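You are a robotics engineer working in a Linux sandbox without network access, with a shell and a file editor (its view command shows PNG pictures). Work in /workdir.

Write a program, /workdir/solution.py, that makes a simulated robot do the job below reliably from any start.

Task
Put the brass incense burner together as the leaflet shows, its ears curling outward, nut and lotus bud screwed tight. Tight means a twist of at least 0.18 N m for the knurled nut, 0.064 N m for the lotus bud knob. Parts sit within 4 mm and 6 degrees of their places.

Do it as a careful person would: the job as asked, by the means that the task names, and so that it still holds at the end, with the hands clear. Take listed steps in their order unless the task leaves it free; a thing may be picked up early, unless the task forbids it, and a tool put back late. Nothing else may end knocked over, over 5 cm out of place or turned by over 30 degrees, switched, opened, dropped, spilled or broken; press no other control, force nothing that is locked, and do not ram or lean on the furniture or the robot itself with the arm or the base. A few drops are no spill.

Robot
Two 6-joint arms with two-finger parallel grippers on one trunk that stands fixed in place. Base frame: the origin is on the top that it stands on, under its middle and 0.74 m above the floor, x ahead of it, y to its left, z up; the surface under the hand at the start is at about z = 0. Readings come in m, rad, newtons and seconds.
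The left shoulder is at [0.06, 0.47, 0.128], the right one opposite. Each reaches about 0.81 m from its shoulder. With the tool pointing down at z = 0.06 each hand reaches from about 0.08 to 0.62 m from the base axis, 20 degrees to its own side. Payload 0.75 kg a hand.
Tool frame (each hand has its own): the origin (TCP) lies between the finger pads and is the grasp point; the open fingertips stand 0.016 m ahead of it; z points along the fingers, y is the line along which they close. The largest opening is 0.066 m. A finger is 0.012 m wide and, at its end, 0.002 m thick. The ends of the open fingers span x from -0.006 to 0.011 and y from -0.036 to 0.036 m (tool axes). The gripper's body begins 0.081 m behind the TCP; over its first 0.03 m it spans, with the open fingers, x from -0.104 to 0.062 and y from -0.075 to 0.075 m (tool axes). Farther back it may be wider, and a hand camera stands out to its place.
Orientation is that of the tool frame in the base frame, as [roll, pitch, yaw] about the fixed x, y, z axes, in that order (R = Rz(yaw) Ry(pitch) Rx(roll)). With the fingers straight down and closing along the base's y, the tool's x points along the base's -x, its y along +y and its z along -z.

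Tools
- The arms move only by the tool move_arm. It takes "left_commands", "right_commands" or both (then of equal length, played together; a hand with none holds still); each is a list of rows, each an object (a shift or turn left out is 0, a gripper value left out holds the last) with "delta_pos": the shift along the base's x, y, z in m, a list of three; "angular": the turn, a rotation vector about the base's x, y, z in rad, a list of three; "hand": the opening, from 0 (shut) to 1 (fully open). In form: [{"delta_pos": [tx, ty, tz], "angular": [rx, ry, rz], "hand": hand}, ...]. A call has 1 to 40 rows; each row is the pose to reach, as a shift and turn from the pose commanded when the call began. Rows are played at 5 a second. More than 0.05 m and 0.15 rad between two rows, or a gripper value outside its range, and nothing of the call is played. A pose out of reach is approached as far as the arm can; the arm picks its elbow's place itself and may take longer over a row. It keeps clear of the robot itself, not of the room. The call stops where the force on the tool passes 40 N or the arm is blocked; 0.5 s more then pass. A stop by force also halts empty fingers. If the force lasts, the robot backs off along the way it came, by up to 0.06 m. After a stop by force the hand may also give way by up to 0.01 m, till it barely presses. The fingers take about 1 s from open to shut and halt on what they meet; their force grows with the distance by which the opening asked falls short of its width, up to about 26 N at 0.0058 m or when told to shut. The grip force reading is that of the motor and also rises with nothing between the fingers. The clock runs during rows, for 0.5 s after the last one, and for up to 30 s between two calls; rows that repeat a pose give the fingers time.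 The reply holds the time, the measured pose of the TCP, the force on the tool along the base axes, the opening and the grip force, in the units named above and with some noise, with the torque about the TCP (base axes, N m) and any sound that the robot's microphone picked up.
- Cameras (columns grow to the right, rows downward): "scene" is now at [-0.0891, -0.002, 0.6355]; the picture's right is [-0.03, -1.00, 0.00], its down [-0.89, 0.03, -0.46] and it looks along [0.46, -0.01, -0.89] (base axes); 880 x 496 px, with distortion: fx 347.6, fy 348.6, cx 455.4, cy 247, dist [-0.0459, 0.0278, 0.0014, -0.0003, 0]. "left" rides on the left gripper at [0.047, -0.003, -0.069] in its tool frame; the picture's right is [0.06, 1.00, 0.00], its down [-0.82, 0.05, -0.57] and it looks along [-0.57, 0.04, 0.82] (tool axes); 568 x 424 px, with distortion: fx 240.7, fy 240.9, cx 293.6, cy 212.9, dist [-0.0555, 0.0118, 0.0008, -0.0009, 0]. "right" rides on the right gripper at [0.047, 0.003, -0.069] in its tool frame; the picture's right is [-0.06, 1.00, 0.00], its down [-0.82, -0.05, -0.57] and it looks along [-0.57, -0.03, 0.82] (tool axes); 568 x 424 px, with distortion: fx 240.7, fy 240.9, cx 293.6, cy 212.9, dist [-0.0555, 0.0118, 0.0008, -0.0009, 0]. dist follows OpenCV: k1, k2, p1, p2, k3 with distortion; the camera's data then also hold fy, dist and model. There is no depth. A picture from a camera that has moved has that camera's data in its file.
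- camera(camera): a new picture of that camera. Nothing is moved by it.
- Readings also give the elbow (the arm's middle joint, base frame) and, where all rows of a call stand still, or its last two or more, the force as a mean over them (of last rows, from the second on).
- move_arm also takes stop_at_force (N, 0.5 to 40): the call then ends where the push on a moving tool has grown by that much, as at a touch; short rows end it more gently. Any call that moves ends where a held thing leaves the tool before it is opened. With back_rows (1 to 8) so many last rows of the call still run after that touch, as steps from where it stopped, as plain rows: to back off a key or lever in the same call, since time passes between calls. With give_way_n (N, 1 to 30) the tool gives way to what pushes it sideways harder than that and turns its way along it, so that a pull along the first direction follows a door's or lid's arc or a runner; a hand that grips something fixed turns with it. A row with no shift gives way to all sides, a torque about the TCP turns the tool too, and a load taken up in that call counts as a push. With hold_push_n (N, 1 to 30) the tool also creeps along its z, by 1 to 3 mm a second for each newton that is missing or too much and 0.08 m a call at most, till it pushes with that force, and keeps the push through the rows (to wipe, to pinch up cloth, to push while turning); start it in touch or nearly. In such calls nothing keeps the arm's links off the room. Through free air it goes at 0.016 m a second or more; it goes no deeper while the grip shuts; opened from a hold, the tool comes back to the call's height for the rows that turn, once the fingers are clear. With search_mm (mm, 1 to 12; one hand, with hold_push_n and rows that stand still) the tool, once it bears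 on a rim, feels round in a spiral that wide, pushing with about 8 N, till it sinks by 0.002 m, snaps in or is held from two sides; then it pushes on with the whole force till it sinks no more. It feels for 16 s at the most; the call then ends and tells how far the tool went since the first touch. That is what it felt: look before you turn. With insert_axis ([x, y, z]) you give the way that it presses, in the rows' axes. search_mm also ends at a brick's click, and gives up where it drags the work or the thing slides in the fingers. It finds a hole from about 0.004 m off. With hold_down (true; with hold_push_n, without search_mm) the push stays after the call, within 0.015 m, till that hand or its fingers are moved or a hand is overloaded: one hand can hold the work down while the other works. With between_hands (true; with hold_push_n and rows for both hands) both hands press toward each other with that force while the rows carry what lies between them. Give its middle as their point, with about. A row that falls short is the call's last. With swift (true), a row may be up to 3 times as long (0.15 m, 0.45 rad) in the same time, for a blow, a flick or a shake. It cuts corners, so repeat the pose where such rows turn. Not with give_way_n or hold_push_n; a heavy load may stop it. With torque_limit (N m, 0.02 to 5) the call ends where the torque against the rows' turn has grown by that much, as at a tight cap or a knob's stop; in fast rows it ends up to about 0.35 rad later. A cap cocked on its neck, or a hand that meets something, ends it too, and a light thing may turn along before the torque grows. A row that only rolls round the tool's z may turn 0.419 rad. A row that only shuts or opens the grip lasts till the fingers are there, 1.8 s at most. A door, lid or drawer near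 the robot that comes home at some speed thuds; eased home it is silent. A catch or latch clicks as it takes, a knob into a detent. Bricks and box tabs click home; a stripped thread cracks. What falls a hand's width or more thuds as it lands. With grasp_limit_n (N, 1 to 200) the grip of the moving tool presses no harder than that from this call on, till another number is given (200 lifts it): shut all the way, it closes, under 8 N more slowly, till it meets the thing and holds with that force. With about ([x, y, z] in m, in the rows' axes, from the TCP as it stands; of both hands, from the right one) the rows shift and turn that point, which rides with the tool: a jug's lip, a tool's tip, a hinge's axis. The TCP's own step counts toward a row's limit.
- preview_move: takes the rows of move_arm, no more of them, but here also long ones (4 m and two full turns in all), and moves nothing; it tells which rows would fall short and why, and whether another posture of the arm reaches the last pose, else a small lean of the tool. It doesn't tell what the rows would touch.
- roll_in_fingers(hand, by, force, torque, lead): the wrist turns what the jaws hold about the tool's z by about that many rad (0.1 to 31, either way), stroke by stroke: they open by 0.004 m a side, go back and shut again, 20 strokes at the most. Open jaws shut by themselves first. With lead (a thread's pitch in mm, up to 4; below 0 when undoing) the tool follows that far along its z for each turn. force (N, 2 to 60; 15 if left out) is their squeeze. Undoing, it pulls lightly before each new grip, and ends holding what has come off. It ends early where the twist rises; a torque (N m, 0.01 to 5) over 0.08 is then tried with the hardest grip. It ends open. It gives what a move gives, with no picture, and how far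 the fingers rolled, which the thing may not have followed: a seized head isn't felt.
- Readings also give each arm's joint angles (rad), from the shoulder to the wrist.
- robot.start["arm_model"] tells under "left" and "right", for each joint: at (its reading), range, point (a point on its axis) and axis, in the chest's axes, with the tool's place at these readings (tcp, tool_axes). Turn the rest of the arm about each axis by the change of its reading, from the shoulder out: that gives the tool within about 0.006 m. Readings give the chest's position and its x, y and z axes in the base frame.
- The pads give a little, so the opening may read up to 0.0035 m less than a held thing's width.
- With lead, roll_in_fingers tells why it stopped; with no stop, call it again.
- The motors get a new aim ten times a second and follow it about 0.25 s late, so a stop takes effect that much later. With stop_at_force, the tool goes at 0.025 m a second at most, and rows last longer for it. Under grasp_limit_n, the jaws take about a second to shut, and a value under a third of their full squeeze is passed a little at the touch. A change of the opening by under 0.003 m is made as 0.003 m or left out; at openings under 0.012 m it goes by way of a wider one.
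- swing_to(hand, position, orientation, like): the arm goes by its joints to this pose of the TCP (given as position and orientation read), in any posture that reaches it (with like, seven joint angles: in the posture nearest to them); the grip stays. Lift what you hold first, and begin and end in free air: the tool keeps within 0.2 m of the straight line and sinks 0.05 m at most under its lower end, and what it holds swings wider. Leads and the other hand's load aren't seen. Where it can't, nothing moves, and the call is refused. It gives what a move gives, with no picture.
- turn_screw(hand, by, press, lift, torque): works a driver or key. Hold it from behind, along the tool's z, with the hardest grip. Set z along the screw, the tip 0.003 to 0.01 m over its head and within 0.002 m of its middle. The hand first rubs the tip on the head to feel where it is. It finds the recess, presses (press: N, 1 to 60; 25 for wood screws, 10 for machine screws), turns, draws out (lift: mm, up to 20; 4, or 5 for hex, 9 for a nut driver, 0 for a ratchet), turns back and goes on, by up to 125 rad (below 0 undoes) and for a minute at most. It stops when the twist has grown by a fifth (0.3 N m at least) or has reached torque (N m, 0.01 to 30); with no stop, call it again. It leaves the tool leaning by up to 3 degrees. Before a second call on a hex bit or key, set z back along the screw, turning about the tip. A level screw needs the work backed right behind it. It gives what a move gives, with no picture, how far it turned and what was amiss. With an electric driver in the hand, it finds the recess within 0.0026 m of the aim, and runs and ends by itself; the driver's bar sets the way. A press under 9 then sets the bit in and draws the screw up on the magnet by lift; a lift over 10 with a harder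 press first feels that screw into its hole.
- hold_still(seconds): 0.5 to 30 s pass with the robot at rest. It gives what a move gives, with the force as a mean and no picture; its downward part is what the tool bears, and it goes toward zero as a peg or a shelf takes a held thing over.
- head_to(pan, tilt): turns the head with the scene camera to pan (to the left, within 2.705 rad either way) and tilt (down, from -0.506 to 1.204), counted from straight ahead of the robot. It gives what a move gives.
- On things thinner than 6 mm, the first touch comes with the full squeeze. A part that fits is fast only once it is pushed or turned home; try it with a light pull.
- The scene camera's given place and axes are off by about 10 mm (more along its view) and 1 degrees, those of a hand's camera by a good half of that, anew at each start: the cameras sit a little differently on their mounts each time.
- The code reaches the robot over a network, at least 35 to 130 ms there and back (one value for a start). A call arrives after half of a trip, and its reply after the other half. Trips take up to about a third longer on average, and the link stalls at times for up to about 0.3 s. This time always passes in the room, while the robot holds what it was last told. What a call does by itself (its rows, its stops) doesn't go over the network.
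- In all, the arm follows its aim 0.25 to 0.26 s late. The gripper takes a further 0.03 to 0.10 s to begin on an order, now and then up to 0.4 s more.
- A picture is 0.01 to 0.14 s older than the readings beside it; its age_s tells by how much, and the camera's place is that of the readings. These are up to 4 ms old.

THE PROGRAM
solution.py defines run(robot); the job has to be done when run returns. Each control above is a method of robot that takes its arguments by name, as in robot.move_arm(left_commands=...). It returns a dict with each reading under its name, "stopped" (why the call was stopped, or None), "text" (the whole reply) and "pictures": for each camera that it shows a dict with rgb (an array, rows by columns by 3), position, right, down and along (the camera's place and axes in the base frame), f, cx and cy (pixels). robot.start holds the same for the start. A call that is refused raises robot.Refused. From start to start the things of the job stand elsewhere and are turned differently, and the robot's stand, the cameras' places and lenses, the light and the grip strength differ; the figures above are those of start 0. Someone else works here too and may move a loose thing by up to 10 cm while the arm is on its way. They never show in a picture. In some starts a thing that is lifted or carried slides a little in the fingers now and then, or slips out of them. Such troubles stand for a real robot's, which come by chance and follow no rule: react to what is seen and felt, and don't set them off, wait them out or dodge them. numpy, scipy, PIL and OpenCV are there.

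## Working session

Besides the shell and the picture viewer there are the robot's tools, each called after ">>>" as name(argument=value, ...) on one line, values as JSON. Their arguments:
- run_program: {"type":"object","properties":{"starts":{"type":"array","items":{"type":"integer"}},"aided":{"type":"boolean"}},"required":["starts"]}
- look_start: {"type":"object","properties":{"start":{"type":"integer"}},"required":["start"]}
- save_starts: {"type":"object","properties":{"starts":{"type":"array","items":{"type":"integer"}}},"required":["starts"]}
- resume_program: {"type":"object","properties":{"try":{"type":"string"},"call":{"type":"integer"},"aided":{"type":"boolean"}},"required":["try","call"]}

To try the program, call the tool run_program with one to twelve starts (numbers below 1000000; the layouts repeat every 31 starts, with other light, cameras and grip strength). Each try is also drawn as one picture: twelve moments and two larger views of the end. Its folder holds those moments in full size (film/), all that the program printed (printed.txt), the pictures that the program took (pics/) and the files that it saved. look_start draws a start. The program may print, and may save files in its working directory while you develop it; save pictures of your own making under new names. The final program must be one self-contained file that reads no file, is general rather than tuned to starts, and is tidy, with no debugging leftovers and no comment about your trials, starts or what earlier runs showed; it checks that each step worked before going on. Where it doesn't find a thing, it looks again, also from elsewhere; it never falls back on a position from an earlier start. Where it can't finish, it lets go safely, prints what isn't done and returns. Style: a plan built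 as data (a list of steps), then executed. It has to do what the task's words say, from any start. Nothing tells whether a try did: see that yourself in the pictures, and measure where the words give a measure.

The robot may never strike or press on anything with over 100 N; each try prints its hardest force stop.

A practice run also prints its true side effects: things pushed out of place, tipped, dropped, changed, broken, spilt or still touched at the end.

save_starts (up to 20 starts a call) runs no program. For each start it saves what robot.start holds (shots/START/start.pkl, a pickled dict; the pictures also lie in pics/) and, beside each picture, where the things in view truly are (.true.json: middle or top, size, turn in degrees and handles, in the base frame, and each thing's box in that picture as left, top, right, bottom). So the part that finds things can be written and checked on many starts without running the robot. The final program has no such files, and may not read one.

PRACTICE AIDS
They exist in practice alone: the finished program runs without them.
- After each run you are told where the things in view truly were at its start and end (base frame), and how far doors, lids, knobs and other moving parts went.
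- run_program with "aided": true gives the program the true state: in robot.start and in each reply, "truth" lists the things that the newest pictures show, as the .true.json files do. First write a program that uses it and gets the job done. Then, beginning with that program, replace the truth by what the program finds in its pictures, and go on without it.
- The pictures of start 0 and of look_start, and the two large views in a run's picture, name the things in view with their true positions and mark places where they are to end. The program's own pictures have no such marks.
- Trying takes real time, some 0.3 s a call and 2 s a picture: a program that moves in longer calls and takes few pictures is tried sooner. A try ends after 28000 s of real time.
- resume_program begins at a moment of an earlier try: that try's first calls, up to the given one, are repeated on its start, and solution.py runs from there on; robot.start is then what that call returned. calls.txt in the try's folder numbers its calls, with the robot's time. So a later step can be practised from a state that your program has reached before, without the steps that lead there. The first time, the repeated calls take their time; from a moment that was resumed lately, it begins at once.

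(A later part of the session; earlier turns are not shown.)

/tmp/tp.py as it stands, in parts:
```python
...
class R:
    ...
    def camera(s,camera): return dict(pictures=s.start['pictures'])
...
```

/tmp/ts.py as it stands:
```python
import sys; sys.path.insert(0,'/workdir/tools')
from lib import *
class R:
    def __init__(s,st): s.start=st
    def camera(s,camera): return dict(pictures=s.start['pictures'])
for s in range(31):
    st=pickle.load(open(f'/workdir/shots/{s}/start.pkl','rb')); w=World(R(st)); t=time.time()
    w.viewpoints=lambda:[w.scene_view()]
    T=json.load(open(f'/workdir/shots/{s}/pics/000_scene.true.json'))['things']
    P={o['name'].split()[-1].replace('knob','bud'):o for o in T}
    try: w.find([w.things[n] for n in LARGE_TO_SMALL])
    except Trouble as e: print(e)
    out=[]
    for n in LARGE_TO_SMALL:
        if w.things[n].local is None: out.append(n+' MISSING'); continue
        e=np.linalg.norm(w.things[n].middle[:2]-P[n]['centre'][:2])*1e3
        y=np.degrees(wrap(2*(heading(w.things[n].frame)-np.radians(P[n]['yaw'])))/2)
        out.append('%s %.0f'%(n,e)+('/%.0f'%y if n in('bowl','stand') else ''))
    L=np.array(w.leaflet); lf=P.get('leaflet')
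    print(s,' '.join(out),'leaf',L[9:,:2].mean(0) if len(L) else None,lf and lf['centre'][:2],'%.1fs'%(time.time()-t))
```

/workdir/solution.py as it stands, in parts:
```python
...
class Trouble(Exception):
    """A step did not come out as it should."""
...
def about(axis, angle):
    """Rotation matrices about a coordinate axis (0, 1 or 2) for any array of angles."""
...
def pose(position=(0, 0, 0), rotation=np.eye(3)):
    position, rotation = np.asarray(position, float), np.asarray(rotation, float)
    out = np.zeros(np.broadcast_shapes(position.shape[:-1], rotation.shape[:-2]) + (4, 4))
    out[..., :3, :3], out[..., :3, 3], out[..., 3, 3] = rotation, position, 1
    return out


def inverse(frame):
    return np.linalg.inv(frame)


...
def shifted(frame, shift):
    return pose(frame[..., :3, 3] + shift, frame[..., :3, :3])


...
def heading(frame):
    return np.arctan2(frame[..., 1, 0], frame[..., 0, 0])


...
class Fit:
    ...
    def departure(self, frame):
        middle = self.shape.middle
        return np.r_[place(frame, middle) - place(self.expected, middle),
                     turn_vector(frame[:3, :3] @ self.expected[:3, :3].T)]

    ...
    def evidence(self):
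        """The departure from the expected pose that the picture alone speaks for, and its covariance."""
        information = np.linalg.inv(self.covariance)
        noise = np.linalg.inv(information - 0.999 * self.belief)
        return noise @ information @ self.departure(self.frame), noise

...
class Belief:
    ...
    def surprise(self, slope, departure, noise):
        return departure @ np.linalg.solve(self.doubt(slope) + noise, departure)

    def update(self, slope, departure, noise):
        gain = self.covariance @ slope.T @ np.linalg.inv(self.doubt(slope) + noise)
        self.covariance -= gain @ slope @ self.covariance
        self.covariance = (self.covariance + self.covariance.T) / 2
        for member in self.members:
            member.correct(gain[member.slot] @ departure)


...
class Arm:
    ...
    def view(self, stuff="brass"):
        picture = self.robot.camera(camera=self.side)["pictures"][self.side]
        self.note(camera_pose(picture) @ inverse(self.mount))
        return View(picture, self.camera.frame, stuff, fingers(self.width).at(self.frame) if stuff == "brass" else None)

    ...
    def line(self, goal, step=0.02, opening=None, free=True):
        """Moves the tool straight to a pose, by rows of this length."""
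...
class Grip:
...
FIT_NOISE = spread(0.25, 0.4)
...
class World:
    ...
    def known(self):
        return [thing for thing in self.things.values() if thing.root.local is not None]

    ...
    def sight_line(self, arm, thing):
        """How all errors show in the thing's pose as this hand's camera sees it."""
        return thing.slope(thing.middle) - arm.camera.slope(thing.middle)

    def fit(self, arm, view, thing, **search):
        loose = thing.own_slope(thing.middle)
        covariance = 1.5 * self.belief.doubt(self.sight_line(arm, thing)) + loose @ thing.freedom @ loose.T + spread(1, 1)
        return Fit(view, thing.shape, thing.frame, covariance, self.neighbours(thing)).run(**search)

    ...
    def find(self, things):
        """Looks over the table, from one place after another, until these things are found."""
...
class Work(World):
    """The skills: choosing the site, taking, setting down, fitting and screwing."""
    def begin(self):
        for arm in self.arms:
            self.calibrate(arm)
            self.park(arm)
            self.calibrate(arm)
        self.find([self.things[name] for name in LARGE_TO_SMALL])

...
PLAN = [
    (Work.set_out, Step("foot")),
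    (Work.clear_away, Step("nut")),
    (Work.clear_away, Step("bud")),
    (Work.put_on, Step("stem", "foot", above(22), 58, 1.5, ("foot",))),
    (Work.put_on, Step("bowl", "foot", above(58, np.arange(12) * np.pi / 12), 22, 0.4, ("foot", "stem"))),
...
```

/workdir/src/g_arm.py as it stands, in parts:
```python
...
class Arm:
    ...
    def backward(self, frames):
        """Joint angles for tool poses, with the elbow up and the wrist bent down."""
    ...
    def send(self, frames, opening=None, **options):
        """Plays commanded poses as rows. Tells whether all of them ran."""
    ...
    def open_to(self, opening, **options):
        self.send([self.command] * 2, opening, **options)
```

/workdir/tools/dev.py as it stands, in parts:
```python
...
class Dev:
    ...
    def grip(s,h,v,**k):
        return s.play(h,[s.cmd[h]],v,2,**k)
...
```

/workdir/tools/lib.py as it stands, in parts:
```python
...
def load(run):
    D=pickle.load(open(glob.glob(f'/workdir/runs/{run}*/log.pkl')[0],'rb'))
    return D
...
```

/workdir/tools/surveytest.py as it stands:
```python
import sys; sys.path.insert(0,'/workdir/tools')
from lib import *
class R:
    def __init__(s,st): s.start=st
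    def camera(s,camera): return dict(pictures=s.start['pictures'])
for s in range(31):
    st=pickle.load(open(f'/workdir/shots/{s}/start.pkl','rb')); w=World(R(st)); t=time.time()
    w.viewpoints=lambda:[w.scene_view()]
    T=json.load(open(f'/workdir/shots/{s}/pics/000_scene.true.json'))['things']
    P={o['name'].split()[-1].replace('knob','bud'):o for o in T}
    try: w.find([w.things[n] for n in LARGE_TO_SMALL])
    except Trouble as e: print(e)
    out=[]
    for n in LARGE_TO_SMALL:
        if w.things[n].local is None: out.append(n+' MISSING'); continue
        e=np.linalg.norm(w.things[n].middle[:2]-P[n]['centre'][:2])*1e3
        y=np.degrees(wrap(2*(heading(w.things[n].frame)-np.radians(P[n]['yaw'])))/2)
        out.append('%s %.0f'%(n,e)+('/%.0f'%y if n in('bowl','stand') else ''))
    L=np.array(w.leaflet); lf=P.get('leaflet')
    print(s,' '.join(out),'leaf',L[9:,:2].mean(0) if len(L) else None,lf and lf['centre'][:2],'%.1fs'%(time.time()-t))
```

```bash
cd /workdir
cp /tmp/tp.py tools/plansim.py; cp /tmp/ts.py tools/surveytest.py
cat > tools/devrig.py <<'E'

# ---- dev only
import pickle as _pk, time as _time, traceback as _tb, copy as _cp
np.set_printoptions(precision=1, suppress=True, linewidth=220)
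class Recorder:
    def __init__(s, robot):
        s._r = robot; s.start = robot.start; s.Refused = robot.Refused; s.log = [('start', None, robot.start)]; s.truth = {}; s.notes = []; s.states = {}; s.t = 0
        s._note(robot.start)
    def _note(s, r):
        s.t = r.get('t', s.t); ears = []
        for o in r.get('truth', []):
            n = o['name'].split()[-1].replace('knob', 'bud')
            if n == 'ear': ears.append(o)
            else: s.truth[n] = o
        if ears: s.truth['ears'] = ears
    def __getattr__(s, name):
        f = getattr(s._r, name)
        def call(**k):
            r = f(**k); s._note(r)
            q = dict(r)
            if q.get('pictures'): q['pictures'] = {c: dict(p, rgb=None, png=cv2.imencode('.jpg', p['rgb'][..., ::-1], [cv2.IMWRITE_JPEG_QUALITY, 97, cv2.IMWRITE_JPEG_SAMPLING_FACTOR, cv2.IMWRITE_JPEG_SAMPLING_FACTOR_444])[1]) for c, p in q['pictures'].items()}
            s.log.append((name, k, q))
            odd = [l for l in r['text'].split('\n') if ':' not in l or l.split(':')[0].strip() in ('heard', 'stopped', 'note')]
            if name != 'camera' and (r.get('stopped') or odd): say('!!', name, r.get('stopped'), odd)
            return r
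        return call
    def save(s): _pk.dump(dict(log=s.log, notes=s.notes, states=s.states), open('log.pkl', 'wb'))
REC = None
def say(*a): print('[%d %.0fs]' % (len(REC.log) - 1, REC.t), *a)
def true_of(th):
    if 'ear' in th.name: return min(REC.truth.get('ears', []), key=lambda o: np.linalg.norm(o['centre'] - th.middle), default=None)
    return REC.truth.get(th.name)
def true_err(th):
    o = true_of(th)
    return '' if o is None else 'err %s tilt %d' % ((th.middle - o['centre']) * 1e3, o['tilt'])
def dump(w):
    ref = lambda p: None if p is None else getattr(p, 'name', None) or p.side
    return _cp.deepcopy(dict(P=w.belief.covariance, leaflet=w.leaflet, scene=w.scene_mount, head=w.head,
        things={n: (ref(t.parent), t.local, t.inspected, t.grip and vars(t.grip)) for n, t in w.things.items()},
        arms=[({k: v for k, v in vars(a).items() if isinstance(v, (np.ndarray, float))}, a.camera.local) for a in w.arms]))
def restore(robot, S):
    w = Work(robot); w.belief.covariance, w.leaflet, w.scene_mount, w.head = S['P'], S['leaflet'], S['scene'], S['head']
    by = {**w.things, **{a.side: a for a in w.arms}, None: None}
    for n, (p, l, i, g) in S['things'].items():
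        t = w.things[n]; t.parent, t.local, t.inspected, t.grip = by[p], l, i, g and Grip(**g)
        if g: t.parent.load = t
    for a, (d, c) in zip(w.arms, S['arms']): vars(a).update(d); a.camera.local = c
    return w
def mark(w, tag): REC.states[tag] = (len(REC.log) - 1, dump(w)); say('== mark', tag)
def _wrap(cls, name, before=None, after=None):
    f = getattr(cls, name)
    def g(self, *a, **k):
        if before: before(self, *a, **k)
        r = f(self, *a, **k)
        if after: after(r, self, *a, **k)
        return r
    setattr(cls, name, g)
def _fit(fit, w, arm, view, th, **k):
    d, N = fit.evidence(); s = w.belief.surprise(w.sight_line(arm, th), d, N + FIT_NOISE)
    REC.notes.append(dict(call=len(REC.log) - 1, name=th.name, cam=view.frame, tool=arm.frame, width=arm.width, expected=fit.expected, frame=fit.frame, q=fit.quality, n=fit.count, s=s, prior=np.linalg.inv(fit.belief),
                          held=bool(th.grip), world={t.name: t.frame for t in w.known()}, grips=[t.name for t in w.known() if t.grip], noise=N, d=d))
    dd = fit.departure(fit.frame)
    say('   fit %s %s q %.2f n %d s %.0f' % (arm.side[0], th.name, fit.quality, fit.count, s), dd[:3] * 1e3, np.degrees(dd[3:]))
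def _look(seen, w, arm, *things):
    if REC.truth and things: say('      ', ' | '.join('%s %s' % (t.name, true_err(t)) for t in things))
def trace():
    _wrap(World, 'fit', after=_fit); _wrap(World, 'look', after=_look)
    _wrap(Work, 'take', before=lambda w, th, m: say('TAKE', th.name, m.arm.side, 'pitch %.0f' % np.degrees(np.arcsin(-(m.start @ m.grip.frame)[2, 0])), 'cost %.1f' % m.cost, 'final' if m.final else 'relay'))
    _wrap(Work, 'attach', before=lambda w, arm, th, g, h: say('  gripped width %.1f' % (arm.width * 1e3), 'off', (inverse(arm.frame) @ th.frame @ h)[:3, 3] * 1e3))
    _wrap(Work, 'set_down', before=lambda w, th, f, *a: say('SET DOWN', th.name, f[:3, 3] * 1e3))
    _wrap(Work, 'fit_in', before=lambda w, st, m: say('FIT IN', st.part))
    _wrap(Work, 'lower', after=lambda r, w, arm, aim, h, lo, *a, **k: say('  lower from %.1f to %.1f: at %.1f' % (h * 1e3, lo * 1e3, r * 1e3), 'side', (arm.frame - aim)[:2, 3] * 1e3, 'F', np.array(arm.reply[arm.side + '_wrist_force'])))
    _wrap(World, 'inspect', after=lambda r, w, th: say('inspected', th.name, true_err(th), 'yaw %.0f' % np.degrees(heading(th.frame @ pose(rotation=about(2, np.pi / 2))) - np.pi / 2), (true_of(th) or {}).get('yaw')))
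    _wrap(World, 'find', after=lambda r, w, ths: say('found', ' | '.join('%s %s' % (t.name, true_err(t)) for t in ths)))
    _wrap(World, 'calibrate', after=lambda r, w, a: say('mount', a.side, r, (a.camera.local - a.mount)[:3, 3] * 1e3))
def rig(robot, resume=None):
    global REC
    REC = Recorder(robot); trace()
    if resume:
        import glob
        D = _pk.load(open(glob.glob('/workdir/runs/%s*/log.pkl' % resume[0])[0], 'rb'))
        REC.start = dict(D['log'][0][2], **{k: v for k, v in robot.start.items() if k != 'pictures'}); REC.log[0] = ('start', None, REC.start)
        return restore(REC, D['states'][resume[1]][1])
    return Work(REC)
E
cat > /tmp/t3.py <<'E'
def run(robot):
    w=rig(robot)
    def stop(self,arm,step): mark(self,'screw'); raise Trouble('stop')
    Work.screw=stop
    _wrap(Work,'fit_in',before=lambda w,st,m: mark(w,'in '+st.part))
    try:
        w.begin()
        for act,step in PLAN:
            for attempt in range(3):
                try: mark(w,act.__name__+' '+step.part); getattr(w,act.__name__)(step); break
                except Lost as e:
                    say('LOST',e); 
                    for a in w.arms: a.line(shifted(a.frame,[0,0,.03]))
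                    w.find([e.thing])
    except Exception: _tb.print_exc()
    finally: REC.save()
E
cat > tools/mk.sh <<'E'
#!/bin/sh
cd /workdir; cat src/[a-y]_*.py tools/devrig.py $1 > solution.py; python -m py_compile solution.py
E
chmod +x tools/mk.sh; tools/mk.sh /tmp/t3.py
sed -i "s/rgb=cv2.imdecode(p\['png'\],1))/rgb=cv2.imdecode(p['png'],1)[...,::-1].copy())/" tools/lib.py
```

```text
(no output)
```

>>> run_program(starts=[0], aided=true)

```text
start 0: the program ran to its end; ended at 195 s after 128 calls; force stops 0; side effects: burner nut is still touched; picture: runs/012_start0/film.png
truly, at the start (base frame, m): burner foot middle [0.181, -0.047, 0.04], turned 111.0 degrees; burner stem middle [0.399, -0.427, 0.018], turned 64.0 degrees; burner bowl middle [0.182, 0.143, 0.028], turned -93.0 degrees; burner ear middle [0.187, 0.3, 0.05], turned -102.0 degrees; burner ear middle [0.204, 0.377, 0.05], turned 78.0 degrees; burner neck middle [0.337, -0.226, 0.014], turned -102.0 degrees; copper ash cup middle [0.282, -0.368, 0.018], turned 109.0 degrees; burner lid middle [0.456, 0.251, 0.037], turned 105.0 degrees; knurled nut middle [0.108, -0.239, 0.013], turned -2.0 degrees; lotus bud knob middle [0.424, 0.134, 0.013], turned -170.0 degrees; leaflet middle [0.58, -0.165, 0.133], turned -94.0 degrees; ear stand middle [0.195, 0.339, 0.014], turned -102.0 degrees
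truly, at the end (base frame, m): burner foot middle [0.181, -0.047, 0.04], turned 111.0 degrees; burner bowl middle [0.181, -0.047, 0.088], turned 29.0 degrees; burner ear middle [0.187, 0.3, 0.05], turned -102.0 degrees; burner ear middle [0.204, 0.377, 0.05], turned 78.0 degrees; burner neck middle [0.337, -0.226, 0.014], turned -102.0 degrees; copper ash cup middle [0.282, -0.368, 0.018], turned 109.0 degrees; burner lid middle [0.456, 0.251, 0.037], turned 105.0 degrees; knurled nut middle [0.181, -0.047, 0.091], turned -11.0 degrees; lotus bud knob middle [0.424, 0.134, 0.013], turned -170.0 degrees; ear stand middle [0.195, 0.339, 0.014], turned -102.0 degrees; leaflet middle [0.58, -0.165, 0.133], turned -94.0 degrees
.4  0.   0.4] [ 0.1  0.3 -2.3]
[112 176s]        nut err [ 0.7 -1.3 -0.5] tilt 0
[113 178s]   gripped width 25.0 off [ 1.1  0.1 -1.1]
[115 180s]    fit r nut q 0.29 n 129 s 1 [-0.3 -0.6  0.2] [0.3 0.7 0.1]
[115 180s]        nut err [ 0.6 -1.   0.9] tilt 1
[115 180s] == mark in nut
[115 180s] FIT IN nut
[117 183s]    fit r nut q 0.37 n 130 s 0 [ 0.  -0.1  0.2] [-0.2  0.1  0. ]
[117 183s]    fit r bowl q 0.67 n 526 s 3 [-1.1  0.9  1.1] [-0.4 -0.4 -1.5]
[117 183s]        nut err [-0.4  0.8 -1. ] tilt 0 | bowl err [ 0.3  2.7 -1.8] tilt 0
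[120 186s]    fit r nut q 0.44 n 130 s 3 [ 0.1  0.  -0.1] [-1.   0.2 -0. ]
[120 186s]    fit r bowl q 0.79 n 294 s 2 [ 0.4 -1.   0.4] [-0.2 -0.3 -0.2]
[120 186s]        nut err [ 0.5  1.9 -1.8] tilt 1 | bowl err [ 0.4  2.5 -1.8] tilt 0
[125 191s]    fit r nut q 0.44 n 130 s 1 [ 0. -0.  0.] [-0.4 -0.1  0. ]
[125 191s]    fit r bowl q 0.73 n 330 s 0 [-0.1  0.2  0.2] [-0.  -0.2 -0.1]
[125 191s]        nut err [ 0.7  2.6 -2.7] tilt 1 | bowl err [ 0.4  2.5 -1.8] tilt 0
[127 194s]   lower from 24.0 to 12.0: at 10.6 side [-0.3  0.4] F [0.8 1.3 4.8]
[128 195s]   lower from 10.6 to -6.0: at 8.2 side [ 0.1 -0.3] F [-0.9  3.2 19.5]
[128 195s] == mark screw
Traceback (most recent call last):
  File "solution.py", line 1781, in run
    try: mark(w,act.__name__+' '+step.part); getattr(w,act.__name__)(step); break
                                             ~~~~~~~~~~~~~~~~~~~~~~~^^^^^^
  File "solution.py", line 1609, in put_on
    self.carry(thing, lambda: self.seats(step), lambda move: self.fit_in(step, move),
    ~~~~~~~~~~^^^^^^^^^^^^^^^^^^^^^^^^^^^^^^^^^^^^^^^^^^^^^^^^^^^^^^^^^^^^^^^^^^^^^^^
  File "solution.py", line 1502, in carry
    return finish(move)
  File "solution.py", line 1609, in <lambda>
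    self.carry(thing, lambda: self.seats(step), lambda move: self.fit_in(step, move),
                                                             ~~~~~~~~~~~^^^^^^^^^^^^
  File "solution.py", line 1741, in g
    r = f(self, *a, **k)
  File "solution.py", line 1741, in g
    r = f(self, *a, **k)
  File "solution.py", line 1652, in fit_in
    self.screw(arm, step)
    ~~~~~~~~~~^^^^^^^^^^^
  File "solution.py", line 1774, in stop
    def stop(self,arm,step): mark(self,'screw'); raise Trouble('stop')
                                                 ^^^^^^^^^^^^^^^^^^^^^
<run_path>.Trouble: stop
```

```bash
cd /workdir; wc -l solution.py src/*; grep -v "^ \|^Trace" runs/012_start0/printed.txt | cut -c1-170 | head -120
```

```text
  1787 solution.py
    88 src/a_head.py
   137 src/b_shapes.py
    65 src/c_parts.py
   241 src/d_vision.py
   115 src/e_survey.py
    78 src/f_belief.py
   169 src/g_arm.py
   100 src/h_grips.py
   197 src/i_plan.py
   224 src/j_world.py
   250 src/k_work.py
    23 src/l_main.py
  3474 total
[1 0s] mount left True [ 2.7 -2.9  1.6]
[3 4s] mount left True [ 2.8 -2.9  1.7]
[4 4s] mount right True [-5.4  5.3  3. ]
[6 8s] mount right True [-5.5  5.5  3. ]
[7 8s] found foot err [-0.2  1.1  0. ] tilt 0 | bowl err [1.4 0.6 0. ] tilt 0 | stand err [-0.  -1.9  0.1] tilt 0 | neck err [1.5 0.7 0. ] tilt 0 | lid err [-0.3 -1.5 -0.
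[7 8s] == mark set_out foot
[7 8s] == mark clear_away nut
[7 8s] == mark clear_away bud
[7 8s] == mark put_on stem
[7 8s] TAKE stem right pitch 0 cost 0.0 final
[9 15s]    fit r stem q 0.52 n 177 s 2 [ 4.1 -2.3 -3.2] [-1.2 -1.3 -1.7]
[9 15s]        stem err [-0.4  0.8 -0. ] tilt 0
[12 18s]    fit r stem q 0.51 n 200 s 3 [-0.3  0.7  0.6] [-0.7 -0.4  2.8]
[12 18s]        stem err [-0.4  1.2 -0. ] tilt 0
[14 19s]    fit r stem q 0.49 n 218 s 2 [-0.1  0.1  0. ] [ 0.4 -0.7 -0. ]
[14 19s]        stem err [-0.9  1.  -0. ] tilt 0
[17 21s]    fit r stem q 0.51 n 249 s 1 [-0.2  0.   0.3] [-0.3 -0.5 -0.1]
[17 21s]        stem err [-0.7  1.1 -0. ] tilt 0
[18 23s]   gripped width 49.5 off [-1.  -0.2 -1.2]
[20 25s]    fit r stem q 0.52 n 249 s 1 [-0.  -0.3  0.4] [-0.3 -0.5 -0.3]
[20 25s]        stem err [-1.2  1.1  0. ] tilt 0
[20 25s] == mark in stem
[20 25s] FIT IN stem
[22 30s]    fit r stem q 0.50 n 249 s 1 [-0.1 -0.2  0.2] [-0.2  0.3  0.5]
[22 30s]    fit r foot q 0.85 n 218 s 8 [-4.8  7.2 -5.5] [ 0.1 -0.5  0.8]
[22 30s]        stem err [-1.1  2.   3. ] tilt 1 | foot err [-2.   4.6 -0.1] tilt 0
[25 33s]    fit r stem q 0.52 n 249 s 1 [-0.1 -0.1  0.1] [ 0.   0.2 -0.9]
[25 33s]    fit r foot q 0.82 n 155 s 2 [ 1.6 -0.3  0.4] [ 0.3 -0.2 -0.2]
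[25 33s]        stem err [-2.4  2.6  1.7] tilt 0 | foot err [-1.8  4.3 -0.1] tilt 0
[29 36s]    fit r stem q 0.54 n 249 s 1 [-0.2 -0.1  0.1] [-0.   0.4  0.5]
[29 36s]    fit r foot q 0.85 n 154 s 0 [-0.2  0.1  0.3] [ 0.2 -0.1 -0.1]
[29 36s]        stem err [-2.2  3.2  2.1] tilt 0 | foot err [-1.9  4.2 -0.1] tilt 0
[31 39s]   lower from 63.0 to 51.0: at 51.8 side [-0.3 -0.3] F [0.3 2.3 3.1]
[38 48s]   lower from 51.8 to -6.0: at 2.7 side [-0.2  0.6] F [-0.3  0.7 18.9]
[42 53s]    fit r foot q 0.84 n 303 s 1 [ 0.3  0.4 -0. ] [ 0.  -0.1 -1.2]
[42 53s]    fit r stem q 0.54 n 178 s 25 [-0.3 -0.2  2.5] [-0.6 -0.1  0.5]
[42 53s]        foot err [-1.8  4.3 -0.1] tilt 0 | stem err [-2.2  2.8 -0.7] tilt 0
[42 53s] == mark put_on bowl
[42 53s] TAKE bowl left pitch 0 cost 5.8 final
[45 70s]    fit l bowl q 0.61 n 630 s 1 [-7.9 -5.6 -2.8] [-0.7  1.  -2.6]
[45 70s]        bowl err [ 0.9  0.3 -0. ] tilt 0
[47 72s]    fit l bowl q 0.63 n 680 s 0 [0.1 0.  0. ] [-0.1 -0.1  0.1]
[47 72s]        bowl err [ 0.9  0.4 -0. ] tilt 0
[49 74s]    fit l bowl q 0.64 n 677 s 0 [ 0.1 -0.1  0.3] [-0.1 -0.1 -0. ]
[49 74s]        bowl err [ 0.9  0.2 -0. ] tilt 0
[51 76s]    fit l bowl q 0.63 n 641 s 1 [-0.1 -0.1  0.5] [-0.1 -0.1  0. ]
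[51 76s]        bowl err [ 1.1 -0.3 -0. ] tilt 0
[52 77s]   gripped width 4.5 off [-0.2 -0.4 -2.3]
[54 79s]    fit l bowl q 0.61 n 546 s 0 [ 0.  -0.4 -0.8] [-0.6 -0.4  0.4]
[54 79s]        bowl err [ 1.3 -0.3 -0.1] tilt 0
[54 79s] == mark in bowl
[54 79s] FIT IN bowl
[56 91s]    fit l bowl q 0.64 n 550 s 1 [-0.   0.2 -0.1] [0.3 0.  0.1]
[56 91s]    fit l foot q 0.71 n 108 s 2 [ 6.9 -1.2 -2.5] [-0.  -0.1  0.5]
[56 91s]    fit l stem q 0.61 n 59 s 36 [1. 2. 3.] [ 3.8 -1.4  0.6]
[56 91s]        bowl err [0.9 0.9 3. ] tilt 2 | foot err [ 0.1  2.9 -0.1] tilt 0 | stem err [0.1 2.7 1.3] tilt 0
[61 96s]    fit l bowl q 0.65 n 561 s 52 [ 0.2  0.3 -2.2] [ 0.9 -0.1  0.2]
[61 96s]    fit l foot q 0.63 n 51 s 3 [-0.9 -1.7  2.3] [-0.2  0.5 -0.2]
[61 96s]    fit l stem q 0.00 n 0 s 0 [0. 0. 0.] [0. 0. 0.]
[61 96s]        bowl err [ 1.8  1.4 -0.2] tilt 1 | foot err [-0.   3.1 -0.1] tilt 0 | stem err [0.1 3.  1.2] tilt 0
[66 101s]    fit l bowl q 0.67 n 562 s 0 [ 0.   0.  -0.1] [ 0.1 -0.   0. ]
[66 101s]    fit l foot q 0.60 n 75 s 1 [0.3 0.1 0.5] [-0.3  0.2  0.2]
[66 101s]    fit l stem q 0.00 n 0 s 0 [0. 0. 0.] [0. 0. 0.]
[66 101s]        bowl err [ 1.7  1.4 -0.5] tilt 1 | foot err [-0.   3.2 -0.1] tilt 0 | stem err [0.  3.1 1.2] tilt 0
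[71 107s]   lower from 27.0 to 15.0: at 14.8 side [ 0.8 -0.6] F [ 1.5 -3.1  0.7]
[74 111s]   lower from 14.8 to -6.0: at 1.6 side [ 2.  -1.5] F [ 3.1 -2.7 13.2]
[78 116s]    fit l foot q 0.72 n 112 s 4 [ 0.2 -0.6  0.6] [0.6 0.8 1.3]
[78 116s]    fit l stem q 0.15 n 50 s 10 [ 2.1 -0.5 -0.4] [-0.1  1.8  0.3]
[78 116s]    fit l bowl q 0.67 n 657 s 8 [ 0.6 -1.4  0.4] [ 0.   0.3 -1.3]
[78 116s]        foot err [ 0.3  2.8 -0. ] tilt 0 | stem err [0.3 2.6 1.2] tilt 0 | bowl err [ 0.5  1.9 -1.9] tilt 0
[78 116s] == mark put_on nut
[81 126s] inspected nut err [-1.3  4.3  0.2] tilt 90 yaw -4 -2.0
[81 126s] TAKE nut right pitch -39 cost 5.8 relay
[83 136s]    fit r nut q 0.52 n 106 s 4 [-1.6 -0.6  0.8] [ 0.2  1.2 -0.2]
[83 136s]        nut err [-1.7  3.2  0.3] tilt 90
[85 137s]    fit r nut q 0.49 n 127 s 2 [-0.5 -0.2  0.5] [0.2 0.9 0.2]
[85 137s]        nut err [-1.6  3.   0.3] tilt 90
[87 138s]    fit r nut q 0.46 n 145 s 2 [-0.5 -0.1 -0. ] [0.1 0.9 0.1]
[87 138s]        nut err [-1.5  2.8  0.3] tilt 90
[89 140s]    fit r nut q 0.43 n 174 s 2 [-0.4 -0.3  0.3] [0.1 0.8 0.1]
[89 140s]        nut err [-1.4  2.7  0.3] tilt 90
[90 141s]   gripped width 25.5 off [ 1.2  0.6 -0.6]
[92 143s]    fit r nut q 0.39 n 138 s 24 [ 2.1  0.3 -4.4] [-0.1 -3.6 -0.2]
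[92 143s]        nut err [ 0.5  3.9 -3.4] tilt 90
[92 143s] SET DOWN nut [375. -25.   0.]
[94 154s]    fit r nut q 0.51 n 145 s 62 [ 1.8 -2.   1.2] [1.6 1.8 0.2]
[94 154s]        nut err [-0.3 -0.4  2.8] tilt 5
[100 162s]   lower from 16.0 to -16.0: at 2.9 side [0.6 0.1] F [-8.  -9.4  8.3]
[104 166s]    fit r nut q 0.39 n 129 s 15 [-0.   0.6  2. ] [-0.8 -0.3 -5.6]
[104 166s]        nut err [-0.3 -1.7 -0.5] tilt 0
[104 166s] TAKE nut right pitch -0 cost 0.0 final
[106 172s]    fit r nut q 0.42 n 76 s 2 [ 2.5 -1.1 -0. ] [-0.4  0.3 -0.3]
[106 172s]        nut err [ 0.5 -1.5 -0.5] tilt 0
[108 173s]    fit r nut q 0.35 n 96 s 1 [ 0.4  0.2 -0.2] [-0.4  0.4  0.3]
[108 173s]        nut err [ 0.7 -1.2 -0.5] tilt 0
[110 175s]    fit r nut q 0.34 n 114 s 2 [ 0.  -0.1  0.6] [ 0.1  0.4 -1.4]
[110 175s]        nut err [ 0.8 -1.2 -0.5] tilt 0
[112 176s]    fit r nut q 0.34 n 135 s 2 [-0.4  0.   0.4] [ 0.1  0.3 -2.3]
[112 176s]        nut err [ 0.7 -1.3 -0.5] tilt 0
[113 178s]   gripped width 25.0 off [ 1.1  0.1 -1.1]
[115 180s]    fit r nut q 0.29 n 129 s 1 [-0.3 -0.6  0.2] [0.3 0.7 0.1]
[115 180s]        nut err [ 0.6 -1.   0.9] tilt 1
[115 180s] == mark in nut
[115 180s] FIT IN nut
[117 183s]    fit r nut q 0.37 n 130 s 0 [ 0.  -0.1  0.2] [-0.2  0.1  0. ]
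[117 183s]    fit r bowl q 0.67 n 526 s 3 [-1.1  0.9  1.1] [-0.4 -0.4 -1.5]
[117 183s]        nut err [-0.4  0.8 -1. ] tilt 0 | bowl err [ 0.3  2.7 -1.8] tilt 0
[120 186s]    fit r nut q 0.44 n 130 s 3 [ 0.1  0.  -0.1] [-1.   0.2 -0. ]
[120 186s]    fit r bowl q 0.79 n 294 s 2 [ 0.4 -1.   0.4] [-0.2 -0.3 -0.2]
[120 186s]        nut err [ 0.5  1.9 -1.8] tilt 1 | bowl err [ 0.4  2.5 -1.8] tilt 0
[125 191s]    fit r nut q 0.44 n 130 s 1 [ 0. -0.  0.] [-0.4 -0.1  0. ]
[125 191s]    fit r bowl q 0.73 n 330 s 0 [-0.1  0.2  0.2] [-0.  -0.2 -0.1]
[125 191s]        nut err [ 0.7  2.6 -2.7] tilt 1 | bowl err [ 0.4  2.5 -1.8] tilt 0
[127 194s]   lower from 24.0 to 12.0: at 10.6 side [-0.3  0.4] F [0.8 1.3 4.8]
[128 195s]   lower from 10.6 to -6.0: at 8.2 side [ 0.1 -0.3] F [-0.9  3.2 19.5]
[128 195s] == mark screw
<run_path>.Trouble: stop
```

View /workdir/runs/012_start0/film.png

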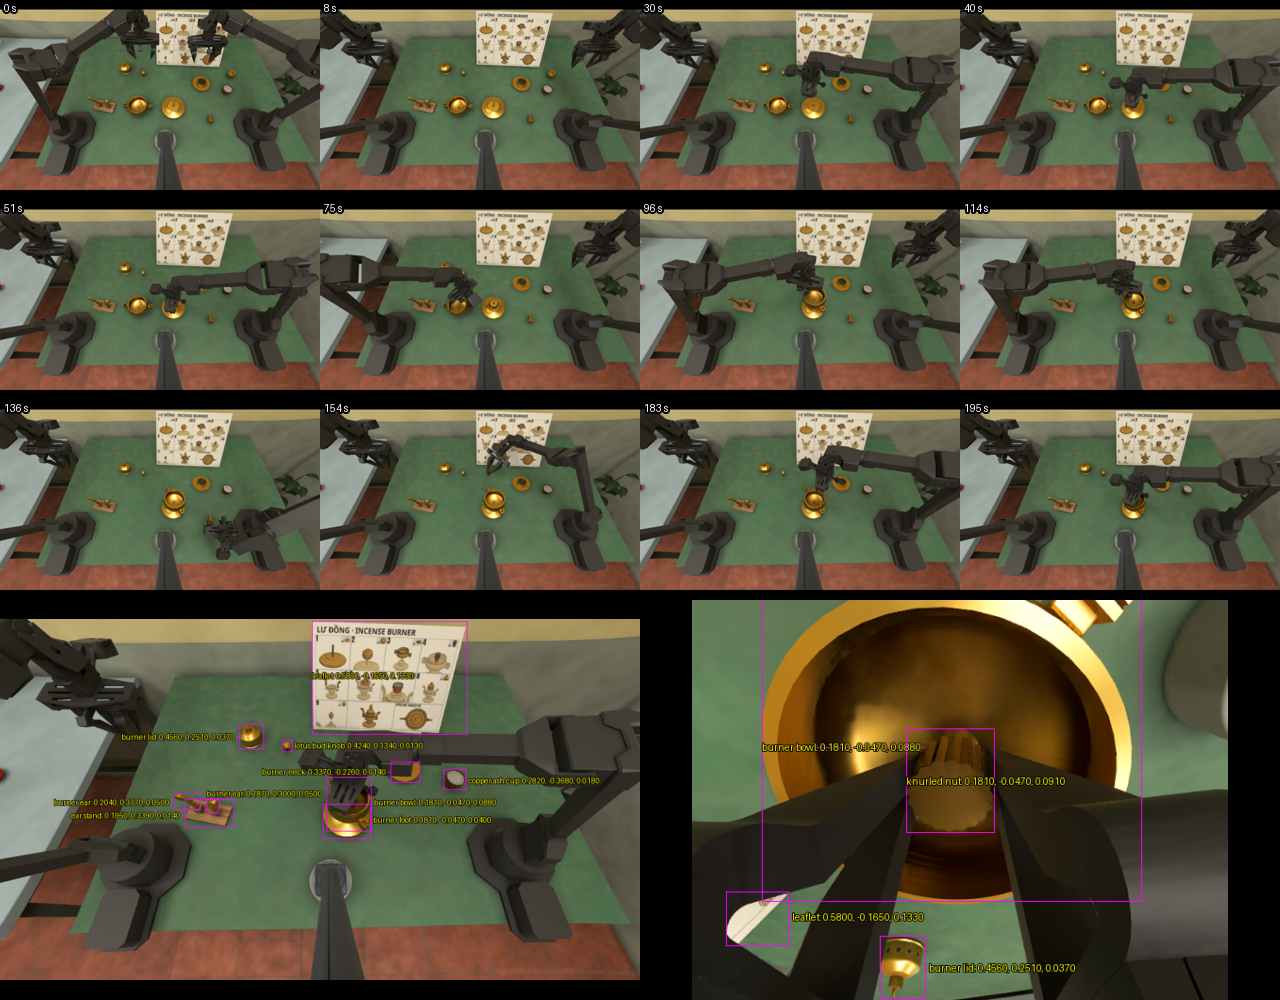

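```bash
cd /workdir; python - <<'E'
import pickle
D=pickle.load(open('runs/012_start0/log.pkl','rb'))['log']
for k in (42,56,78,125):
    print([(o['name'].split()[-1],o['centre'],o['foot_top_z']) for o in D[k][2]['truth'] if o['name'].split()[-1] in('stem','bowl','nut','foot')])
print(D[128][2]['text'])
E
cat > /tmp/t4.py <<'E'
def show(r): say(' / '.join(l for l in r['text'].split('\n') if not l.startswith(('left','chest','head')) and 'joint' not in l and 'elbow' not in l))
def run(robot):
    w=rig(robot,('012','screw')); a=w.arms[1]; nut=w.things['nut']
    try:
        a.send([shifted(a.command,[0,0,.004])]*2); show(a.reply)
        for k in range(4):
            r=REC.roll_in_fingers(hand='right',by=12.6,force=20,torque=0.22,lead=1.25); show(r)
            REC.camera(camera='right'); say({n:(REC.truth[n]['centre'],REC.truth[n]['yaw'],REC.truth[n]['tilt']) for n in('nut','bowl','foot') if n in REC.truth})
    except Exception: _tb.print_exc()
    finally: REC.save()
E
tools/mk.sh /tmp/t4.py
```

```text
[('foot', [0.181, -0.047, 0.04], [0.0, 0.08]), ('stem', [0.181, -0.046, 0.042], [0.024, 0.06]), ('bowl', [0.182, 0.143, 0.028], [0.0, 0.056]), ('nut', [0.108, -0.239, 0.013], [0.0, 0.027])]
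[('foot', [0.181, -0.047, 0.04], [0.0, 0.08]), ('stem', [0.181, -0.046, 0.042], [0.024, 0.06]), ('bowl', [0.172, -0.1, 0.144], [0.113, 0.174]), ('nut', [0.108, -0.239, 0.013], [0.0, 0.027])]
[('foot', [0.181, -0.047, 0.04], [0.0, 0.08]), ('stem', [0.181, -0.046, 0.042], [0.024, 0.06]), ('bowl', [0.181, -0.047, 0.088], [0.06, 0.116]), ('nut', [0.108, -0.239, 0.013], [0.0, 0.027])]
[('foot', [0.181, -0.047, 0.04], [0.0, 0.08]), ('stem', [0.181, -0.046, 0.042], [0.024, 0.06]), ('bowl', [0.181, -0.047, 0.088], [0.06, 0.116]), ('nut', [0.18, -0.047, 0.107], [0.087, 0.126])]
t: 195.2
left_position: [0.2752, 0.419, 0.2519]
left_orientation: [-3.119, 0.056, -3.132]
left_wrist_force: [0.7, -0.1, -0.2]
left_wrist_torque: [0.0, -0.03, 0.0]
left_gripper_width: 0.0275
left_gripper_force: 0.1
left_joint angles: [0.225, -0.49, 0.0, 1.96, 0.01, 1.614, 0.232]
left_elbow: [-0.027, 0.49, 0.421]
right_position: [0.1779, -0.0353, 0.098]
right_orientation: [-3.108, 0.049, -1.997]
right_wrist_force: [-0.9, 3.2, 19.5]
right_wrist_torque: [-0.55, 0.06, 0.05]
right_gripper_width: 0.025
right_gripper_force: 25.9
right_joint angles: [1.325, 0.342, 0.0, 1.545, -0.044, 1.215, 0.194]
right_elbow: [0.098, -0.318, 0.391]
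right joints allow a turn about the tool's z of: [2.793, -3.142]
chest position: [-0.0001, -0.0001, 0.1279]
chest axes: [[1.0, 0.0, 0.0001], [0.0, 1.0, 0.0], [-0.0001, 0.0, 1.0]]
head pan, tilt: [-0.028, 1.089]
```

>>> resume_program(try="012_start0", call=128, aided=true)

```text
start 0: the program ran to its end; ended at 433 s after 9 calls; force stops 0; side effects: none; picture: runs/013_start0/film.png
truly, at the start (base frame, m): burner foot middle [0.181, -0.047, 0.04], turned 111.0 degrees; burner stem middle [0.399, -0.427, 0.018], turned 64.0 degrees; burner bowl middle [0.182, 0.143, 0.028], turned -93.0 degrees; burner ear middle [0.187, 0.3, 0.05], turned -102.0 degrees; burner ear middle [0.204, 0.377, 0.05], turned 78.0 degrees; burner neck middle [0.337, -0.226, 0.014], turned -102.0 degrees; copper ash cup middle [0.282, -0.368, 0.018], turned 109.0 degrees; burner lid middle [0.456, 0.251, 0.037], turned 105.0 degrees; knurled nut middle [0.108, -0.239, 0.013], turned -2.0 degrees; lotus bud knob middle [0.424, 0.134, 0.013], turned -170.0 degrees; leaflet middle [0.58, -0.165, 0.133], turned -94.0 degrees; ear stand middle [0.195, 0.339, 0.014], turned -102.0 degrees
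truly, at the end (base frame, m): burner foot middle [0.181, -0.046, 0.04], turned 111.0 degrees; burner bowl middle [0.181, -0.046, 0.088], turned 5.0 degrees; burner ear middle [0.187, 0.3, 0.05], turned -102.0 degrees; burner ear middle [0.204, 0.377, 0.05], turned 78.0 degrees; burner neck middle [0.337, -0.226, 0.014], turned -102.0 degrees; copper ash cup middle [0.282, -0.368, 0.018], turned 109.0 degrees; burner lid middle [0.456, 0.251, 0.037], turned 105.0 degrees; knurled nut middle [0.181, -0.046, 0.086], turned 75.0 degrees; lotus bud knob middle [0.424, 0.134, 0.013], turned -170.0 degrees; ear stand middle [0.195, 0.339, 0.014], turned -102.0 degrees; leaflet middle [0.58, -0.165, 0.133], turned -94.0 degrees
[1 196s] t: 196.2 / right_position: [0.1777, -0.0353, 0.0984] / right_orientation: [-3.108, 0.049, -1.997] / right_wrist_force: [-1.7, -1.3, 12.3] / right_wrist_torque: [-0.31, 0.01, 0.03] / right_gripper_width: 0.025 / right_gripper_force: 26.1
[2 262s] t: 262.0 / right_position: [0.1776, -0.0371, 0.1055] / right_orientation: [3.1, -0.005, 1.883] / right_wrist_force: [3.9, 7.8, 3.3] / right_mean force: [2.02, 7.13, 2.43] / right_wrist_torque: [-0.25, 0.12, 0.02] / right_gripper_width: 0.0393 / right_gripper_force: 0.0 / fingers rolled: 9.774 / strokes: 9
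[3 262s] {'nut': ([0.181, -0.046, 0.089], 154.0, 0), 'bowl': ([0.181, -0.047, 0.088], 29.0, 0), 'foot': ([0.181, -0.046, 0.04], 111.0, 0)}
[4 328s] t: 328.5 / right_position: [0.1775, -0.0357, 0.1074] / right_orientation: [3.098, -0.011, 1.88] / right_wrist_force: [2.6, 9.0, 2.6] / right_mean force: [3.15, 9.34, 2.71] / right_wrist_torque: [-0.2, -0.08, 0.05] / right_gripper_width: 0.0645 / right_gripper_force: 0.1 / fingers rolled: 4.904 / strokes: 4
[5 328s] {'nut': ([0.181, -0.046, 0.088], -116.0, 0), 'bowl': ([0.181, -0.046, 0.088], 16.0, 1), 'foot': ([0.181, -0.046, 0.04], 111.0, 0)}
[6 365s] !! roll_in_fingers the force on the tool changed by as much as was asked; the commanded pose is now the measured one ['stopped: the force on the tool changed by as much as was asked; the commanded pose is now the measured one']
[6 365s] t: 364.8 / right_position: [0.1777, -0.0344, 0.1108] / right_orientation: [3.122, 0.054, -2.897] / right_wrist_force: [-2.4, -5.2, -3.0] / right_wrist_torque: [0.36, -0.02, -0.05] / right_gripper_width: 0.066 / right_gripper_force: 0.0 / stopped: the force on the tool changed by as much as was asked; the commanded pose is now the measured one / fingers rolled: 1.658 / strokes: 2
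[7 365s] {'nut': ([0.181, -0.046, 0.088], 152.0, 0), 'bowl': ([0.181, -0.047, 0.088], 4.0, 0), 'foot': ([0.181, -0.046, 0.04], 111.0, 0)}
[8 433s] t: 432.8 / right_position: [0.1772, -0.0374, 0.1027] / right_orientation: [3.077, -0.012, 1.887] / right_wrist_force: [0.1, -1.9, -0.6] / right_mean force: [0.2, -1.27, -1.74] / right_wrist_torque: [0.27, 0.01, 0.03] / right_gripper_width: 0.0597 / right_gripper_force: 0.0 / fingers rolled: 7.679 / strokes: 8
[9 433s] {'nut': ([0.181, -0.046, 0.086], 75.0, 0), 'bowl': ([0.181, -0.046, 0.088], 5.0, 0), 'foot': ([0.181, -0.046, 0.04], 111.0, 0)}
```

```bash
cd /workdir; python - <<'E'
import pickle
D=pickle.load(open('runs/013_start0/log.pkl','rb'))['log']
for k in (2,4,8): print([l for l in D[k][2]['text'].split('\n') if not l.startswith(('left_','right_','chest','head'))], [x for x in D[k][2] if not x.startswith(('left_','right_'))])
E
cat > /tmp/t4.py <<'E'
def st(a,tag=''):
    r=a.reply; z=a.read_tool[:3,2]
    say(tag,'pos',a.read_tool[:3,3]*1e3,'roll %.3f cmd %.3f'%(a.reading[5],a.backward(a.command)[5]),'F',np.array(r[a.side+'_wrist_force']),'Tz %.2f'%(z@r[a.side+'_wrist_torque']),'w %.1f g %.1f'%(a.width*1e3,r[a.side+'_gripper_force']))
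def tr(a,names=('nut','bowl','foot')):
    REC.camera(camera=a.side); say({n:(REC.truth[n]['centre'],REC.truth[n]['yaw'],REC.truth[n]['tilt']) for n in names if n in REC.truth})
def roll(a,to,sink=0,step=.4,**k):
    by=to-a.backward(a.command)[5]; n=int(abs(by)/step)+1
    fr=[a.command@pose([0,0,0],about(2,by*i/n)) for i in range(1,n+1)]
    fr=[shifted(f,[0,0,-sink*(i+1)/n]) for i,f in enumerate(fr)]
    for f in range(0,n,7):
        if not a.send(fr[f:f+7],**k): return False
    return True
def run(robot):
    w=rig(robot,('012','screw')); a=w.arms[1]; nut=w.things['nut']
    try:
        a.send([shifted(a.command,[0,0,.007])]*2); st(a)
        for k in range(10):
            ok=roll(a,2.7,.00125*(2.7-a.reading[5])/6.28,torque_limit=.12); st(a,'turned'); tr(a)
            if not ok: break
            a.open_to(.035); roll(a,-2.7); st(a,'back'); a.open_to(0,grasp_limit_n=14); st(a,'shut')
        mark(w,'snug')
        a.open_to(0,grasp_limit_n=200); st(a,'hard')
        for k in range(10):
            roll(a,a.backward(a.command)[5]+.03); st(a,'tight')
        tr(a)
    except Exception: _tb.print_exc()
    finally: REC.save()
E
tools/mk.sh /tmp/t4.py
```

```text
['t: 262.0', 'fingers rolled: 9.774', 'strokes: 9'] ['stopped', 'text', 't', 'chest position', 'chest axes', 'head pan, tilt', 'fingers rolled', 'strokes', 'truth', 'pictures']
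['t: 328.5', 'fingers rolled: 4.904', 'strokes: 4'] ['stopped', 'text', 't', 'chest position', 'chest axes', 'head pan, tilt', 'fingers rolled', 'strokes', 'truth', 'pictures']
['t: 432.8', 'fingers rolled: 7.679', 'strokes: 8'] ['stopped', 'text', 't', 'chest position', 'chest axes', 'head pan, tilt', 'fingers rolled', 'strokes', 'truth', 'pictures']
```

>>> resume_program(try="012_start0", call=128, aided=true)

```text
start 0: the program ran to its end; ended at 287 s after 64 calls; force stops 0; side effects: burner nut is still touched; picture: runs/014_start0/film.png
truly, at the start (base frame, m): burner foot middle [0.181, -0.047, 0.04], turned 111.0 degrees; burner stem middle [0.399, -0.427, 0.018], turned 64.0 degrees; burner bowl middle [0.182, 0.143, 0.028], turned -93.0 degrees; burner ear middle [0.187, 0.3, 0.05], turned -102.0 degrees; burner ear middle [0.204, 0.377, 0.05], turned 78.0 degrees; burner neck middle [0.337, -0.226, 0.014], turned -102.0 degrees; copper ash cup middle [0.282, -0.368, 0.018], turned 109.0 degrees; burner lid middle [0.456, 0.251, 0.037], turned 105.0 degrees; knurled nut middle [0.108, -0.239, 0.013], turned -2.0 degrees; lotus bud knob middle [0.424, 0.134, 0.013], turned -170.0 degrees; leaflet middle [0.58, -0.165, 0.133], turned -94.0 degrees; ear stand middle [0.195, 0.339, 0.014], turned -102.0 degrees
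truly, at the end (base frame, m): burner foot middle [0.183, -0.049, 0.04], turned 107.0 degrees; burner bowl middle [0.183, -0.048, 0.088], turned 23.0 degrees; burner ear middle [0.187, 0.3, 0.05], turned -102.0 degrees; burner ear middle [0.204, 0.377, 0.05], turned 78.0 degrees; burner neck middle [0.337, -0.226, 0.014], turned -102.0 degrees; copper ash cup middle [0.282, -0.368, 0.018], turned 109.0 degrees; burner lid middle [0.456, 0.251, 0.037], turned 105.0 degrees; knurled nut middle [0.183, -0.049, 0.084], turned -24.0 degrees; lotus bud knob middle [0.424, 0.134, 0.013], turned -170.0 degrees; ear stand middle [0.195, 0.339, 0.014], turned -102.0 degrees; leaflet middle [0.58, -0.165, 0.133], turned -94.0 degrees
 3.1  9.5 -1. ] Tz -0.05 w 22.0 g 13.5
[38 255s] {'nut': ([0.183, -0.048, 0.085], 117.0, 0), 'bowl': ([0.183, -0.048, 0.088], -69.0, 0), 'foot': ([0.183, -0.048, 0.04], 108.0, 0)}
[41 260s] back pos [177.4 -35.2  78.9] roll -2.688 cmd -2.700 F [ 3.  10.8  1.1] Tz 0.02 w 34.5 g 0.1
[42 262s] shut pos [180.9 -36.5  78.4] roll -2.700 cmd -2.700 F [ 4.6 10.5 -0.4] Tz 0.04 w 22.2 g 12.3
[44 266s] turned pos [177.8 -36.3  77.8] roll 2.670 cmd 2.700 F [ 3.2 13.   3.3] Tz -0.08 w 22.0 g 12.6
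[45 266s] {'nut': ([0.183, -0.049, 0.084], 176.0, 0), 'bowl': ([0.183, -0.048, 0.088], 138.0, 0), 'foot': ([0.183, -0.049, 0.04], 108.0, 0)}
[48 272s] back pos [178.6 -36.   78.8] roll -2.700 cmd -2.700 F [ 2.8 13.   2.7] Tz 0.06 w 34.5 g 0.1
[49 274s] shut pos [180.6 -37.   78.3] roll -2.703 cmd -2.700 F [ 3.4 10.  -0.4] Tz -0.00 w 22.2 g 12.2
[51 278s] !! move_arm stopped in row 5 (right hand): the torque grew by the amount asked; the commanded pose is now the measured one []
[51 278s] turned pos [172.5 -40.5  78.9] roll 1.217 cmd 1.217 F [-1.   0.4  3.8] Tz 0.25 w 23.0 g 12.3
[52 278s] {'nut': ([0.182, -0.049, 0.084], -20.0, 0), 'bowl': ([0.183, -0.048, 0.088], 24.0, 0), 'foot': ([0.182, -0.049, 0.04], 107.0, 0)}
[52 278s] == mark snug
[53 279s] hard pos [172.5 -40.6  78.9] roll 1.210 cmd 1.217 F [0.2 3.7 6.6] Tz 0.19 w 22.5 g 25.0
[54 280s] tight pos [172.5 -40.6  78.9] roll 1.210 cmd 1.247 F [-0.2  2.4  4.8] Tz -0.18 w 22.5 g 25.3
[55 280s] tight pos [172.5 -40.5  78.9] roll 1.232 cmd 1.277 F [-0.3  3.6  4.9] Tz -0.26 w 22.5 g 25.2
[56 281s] tight pos [172.5 -40.3  78.9] roll 1.254 cmd 1.307 F [1.7 8.8 6.2] Tz -0.26 w 22.5 g 25.0
[57 282s] tight pos [172.1 -40.1  78.9] roll 1.290 cmd 1.337 F [-1.4 -3.1 -0.3] Tz -0.18 w 22.5 g 25.4
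[58 283s] tight pos [172.1 -39.8  78.8] roll 1.324 cmd 1.367 F [0.1 5.5 3.6] Tz -0.30 w 22.5 g 24.6
[59 284s] tight pos [171.6 -39.6  78.8] roll 1.363 cmd 1.397 F [-2.4 -1.5 -1.1] Tz -0.23 w 22.5 g 25.2
[60 284s] tight pos [171.3 -39.8  78.6] roll 1.385 cmd 1.427 F [-3.3 -2.9  0.6] Tz -0.29 w 22.2 g 24.4
[61 285s] tight pos [170.9 -39.6  78.6] roll 1.422 cmd 1.457 F [-3.1 -2.9 -0.5] Tz -0.22 w 22.0 g 24.0
[62 286s] tight pos [170.5 -39.1  78.7] roll 1.453 cmd 1.487 F [-1.4 -3.1 -0.6] Tz -0.30 w 22.0 g 24.3
[63 287s] tight pos [170.3 -39.   78.7] roll 1.477 cmd 1.517 F [-1.8  1.  -0.1] Tz -0.35 w 22.0 g 24.5
[64 287s] {'nut': ([0.183, -0.049, 0.084], -24.0, 0), 'bowl': ([0.183, -0.048, 0.088], 23.0, 0), 'foot': ([0.183, -0.049, 0.04], 107.0, 0)}
```

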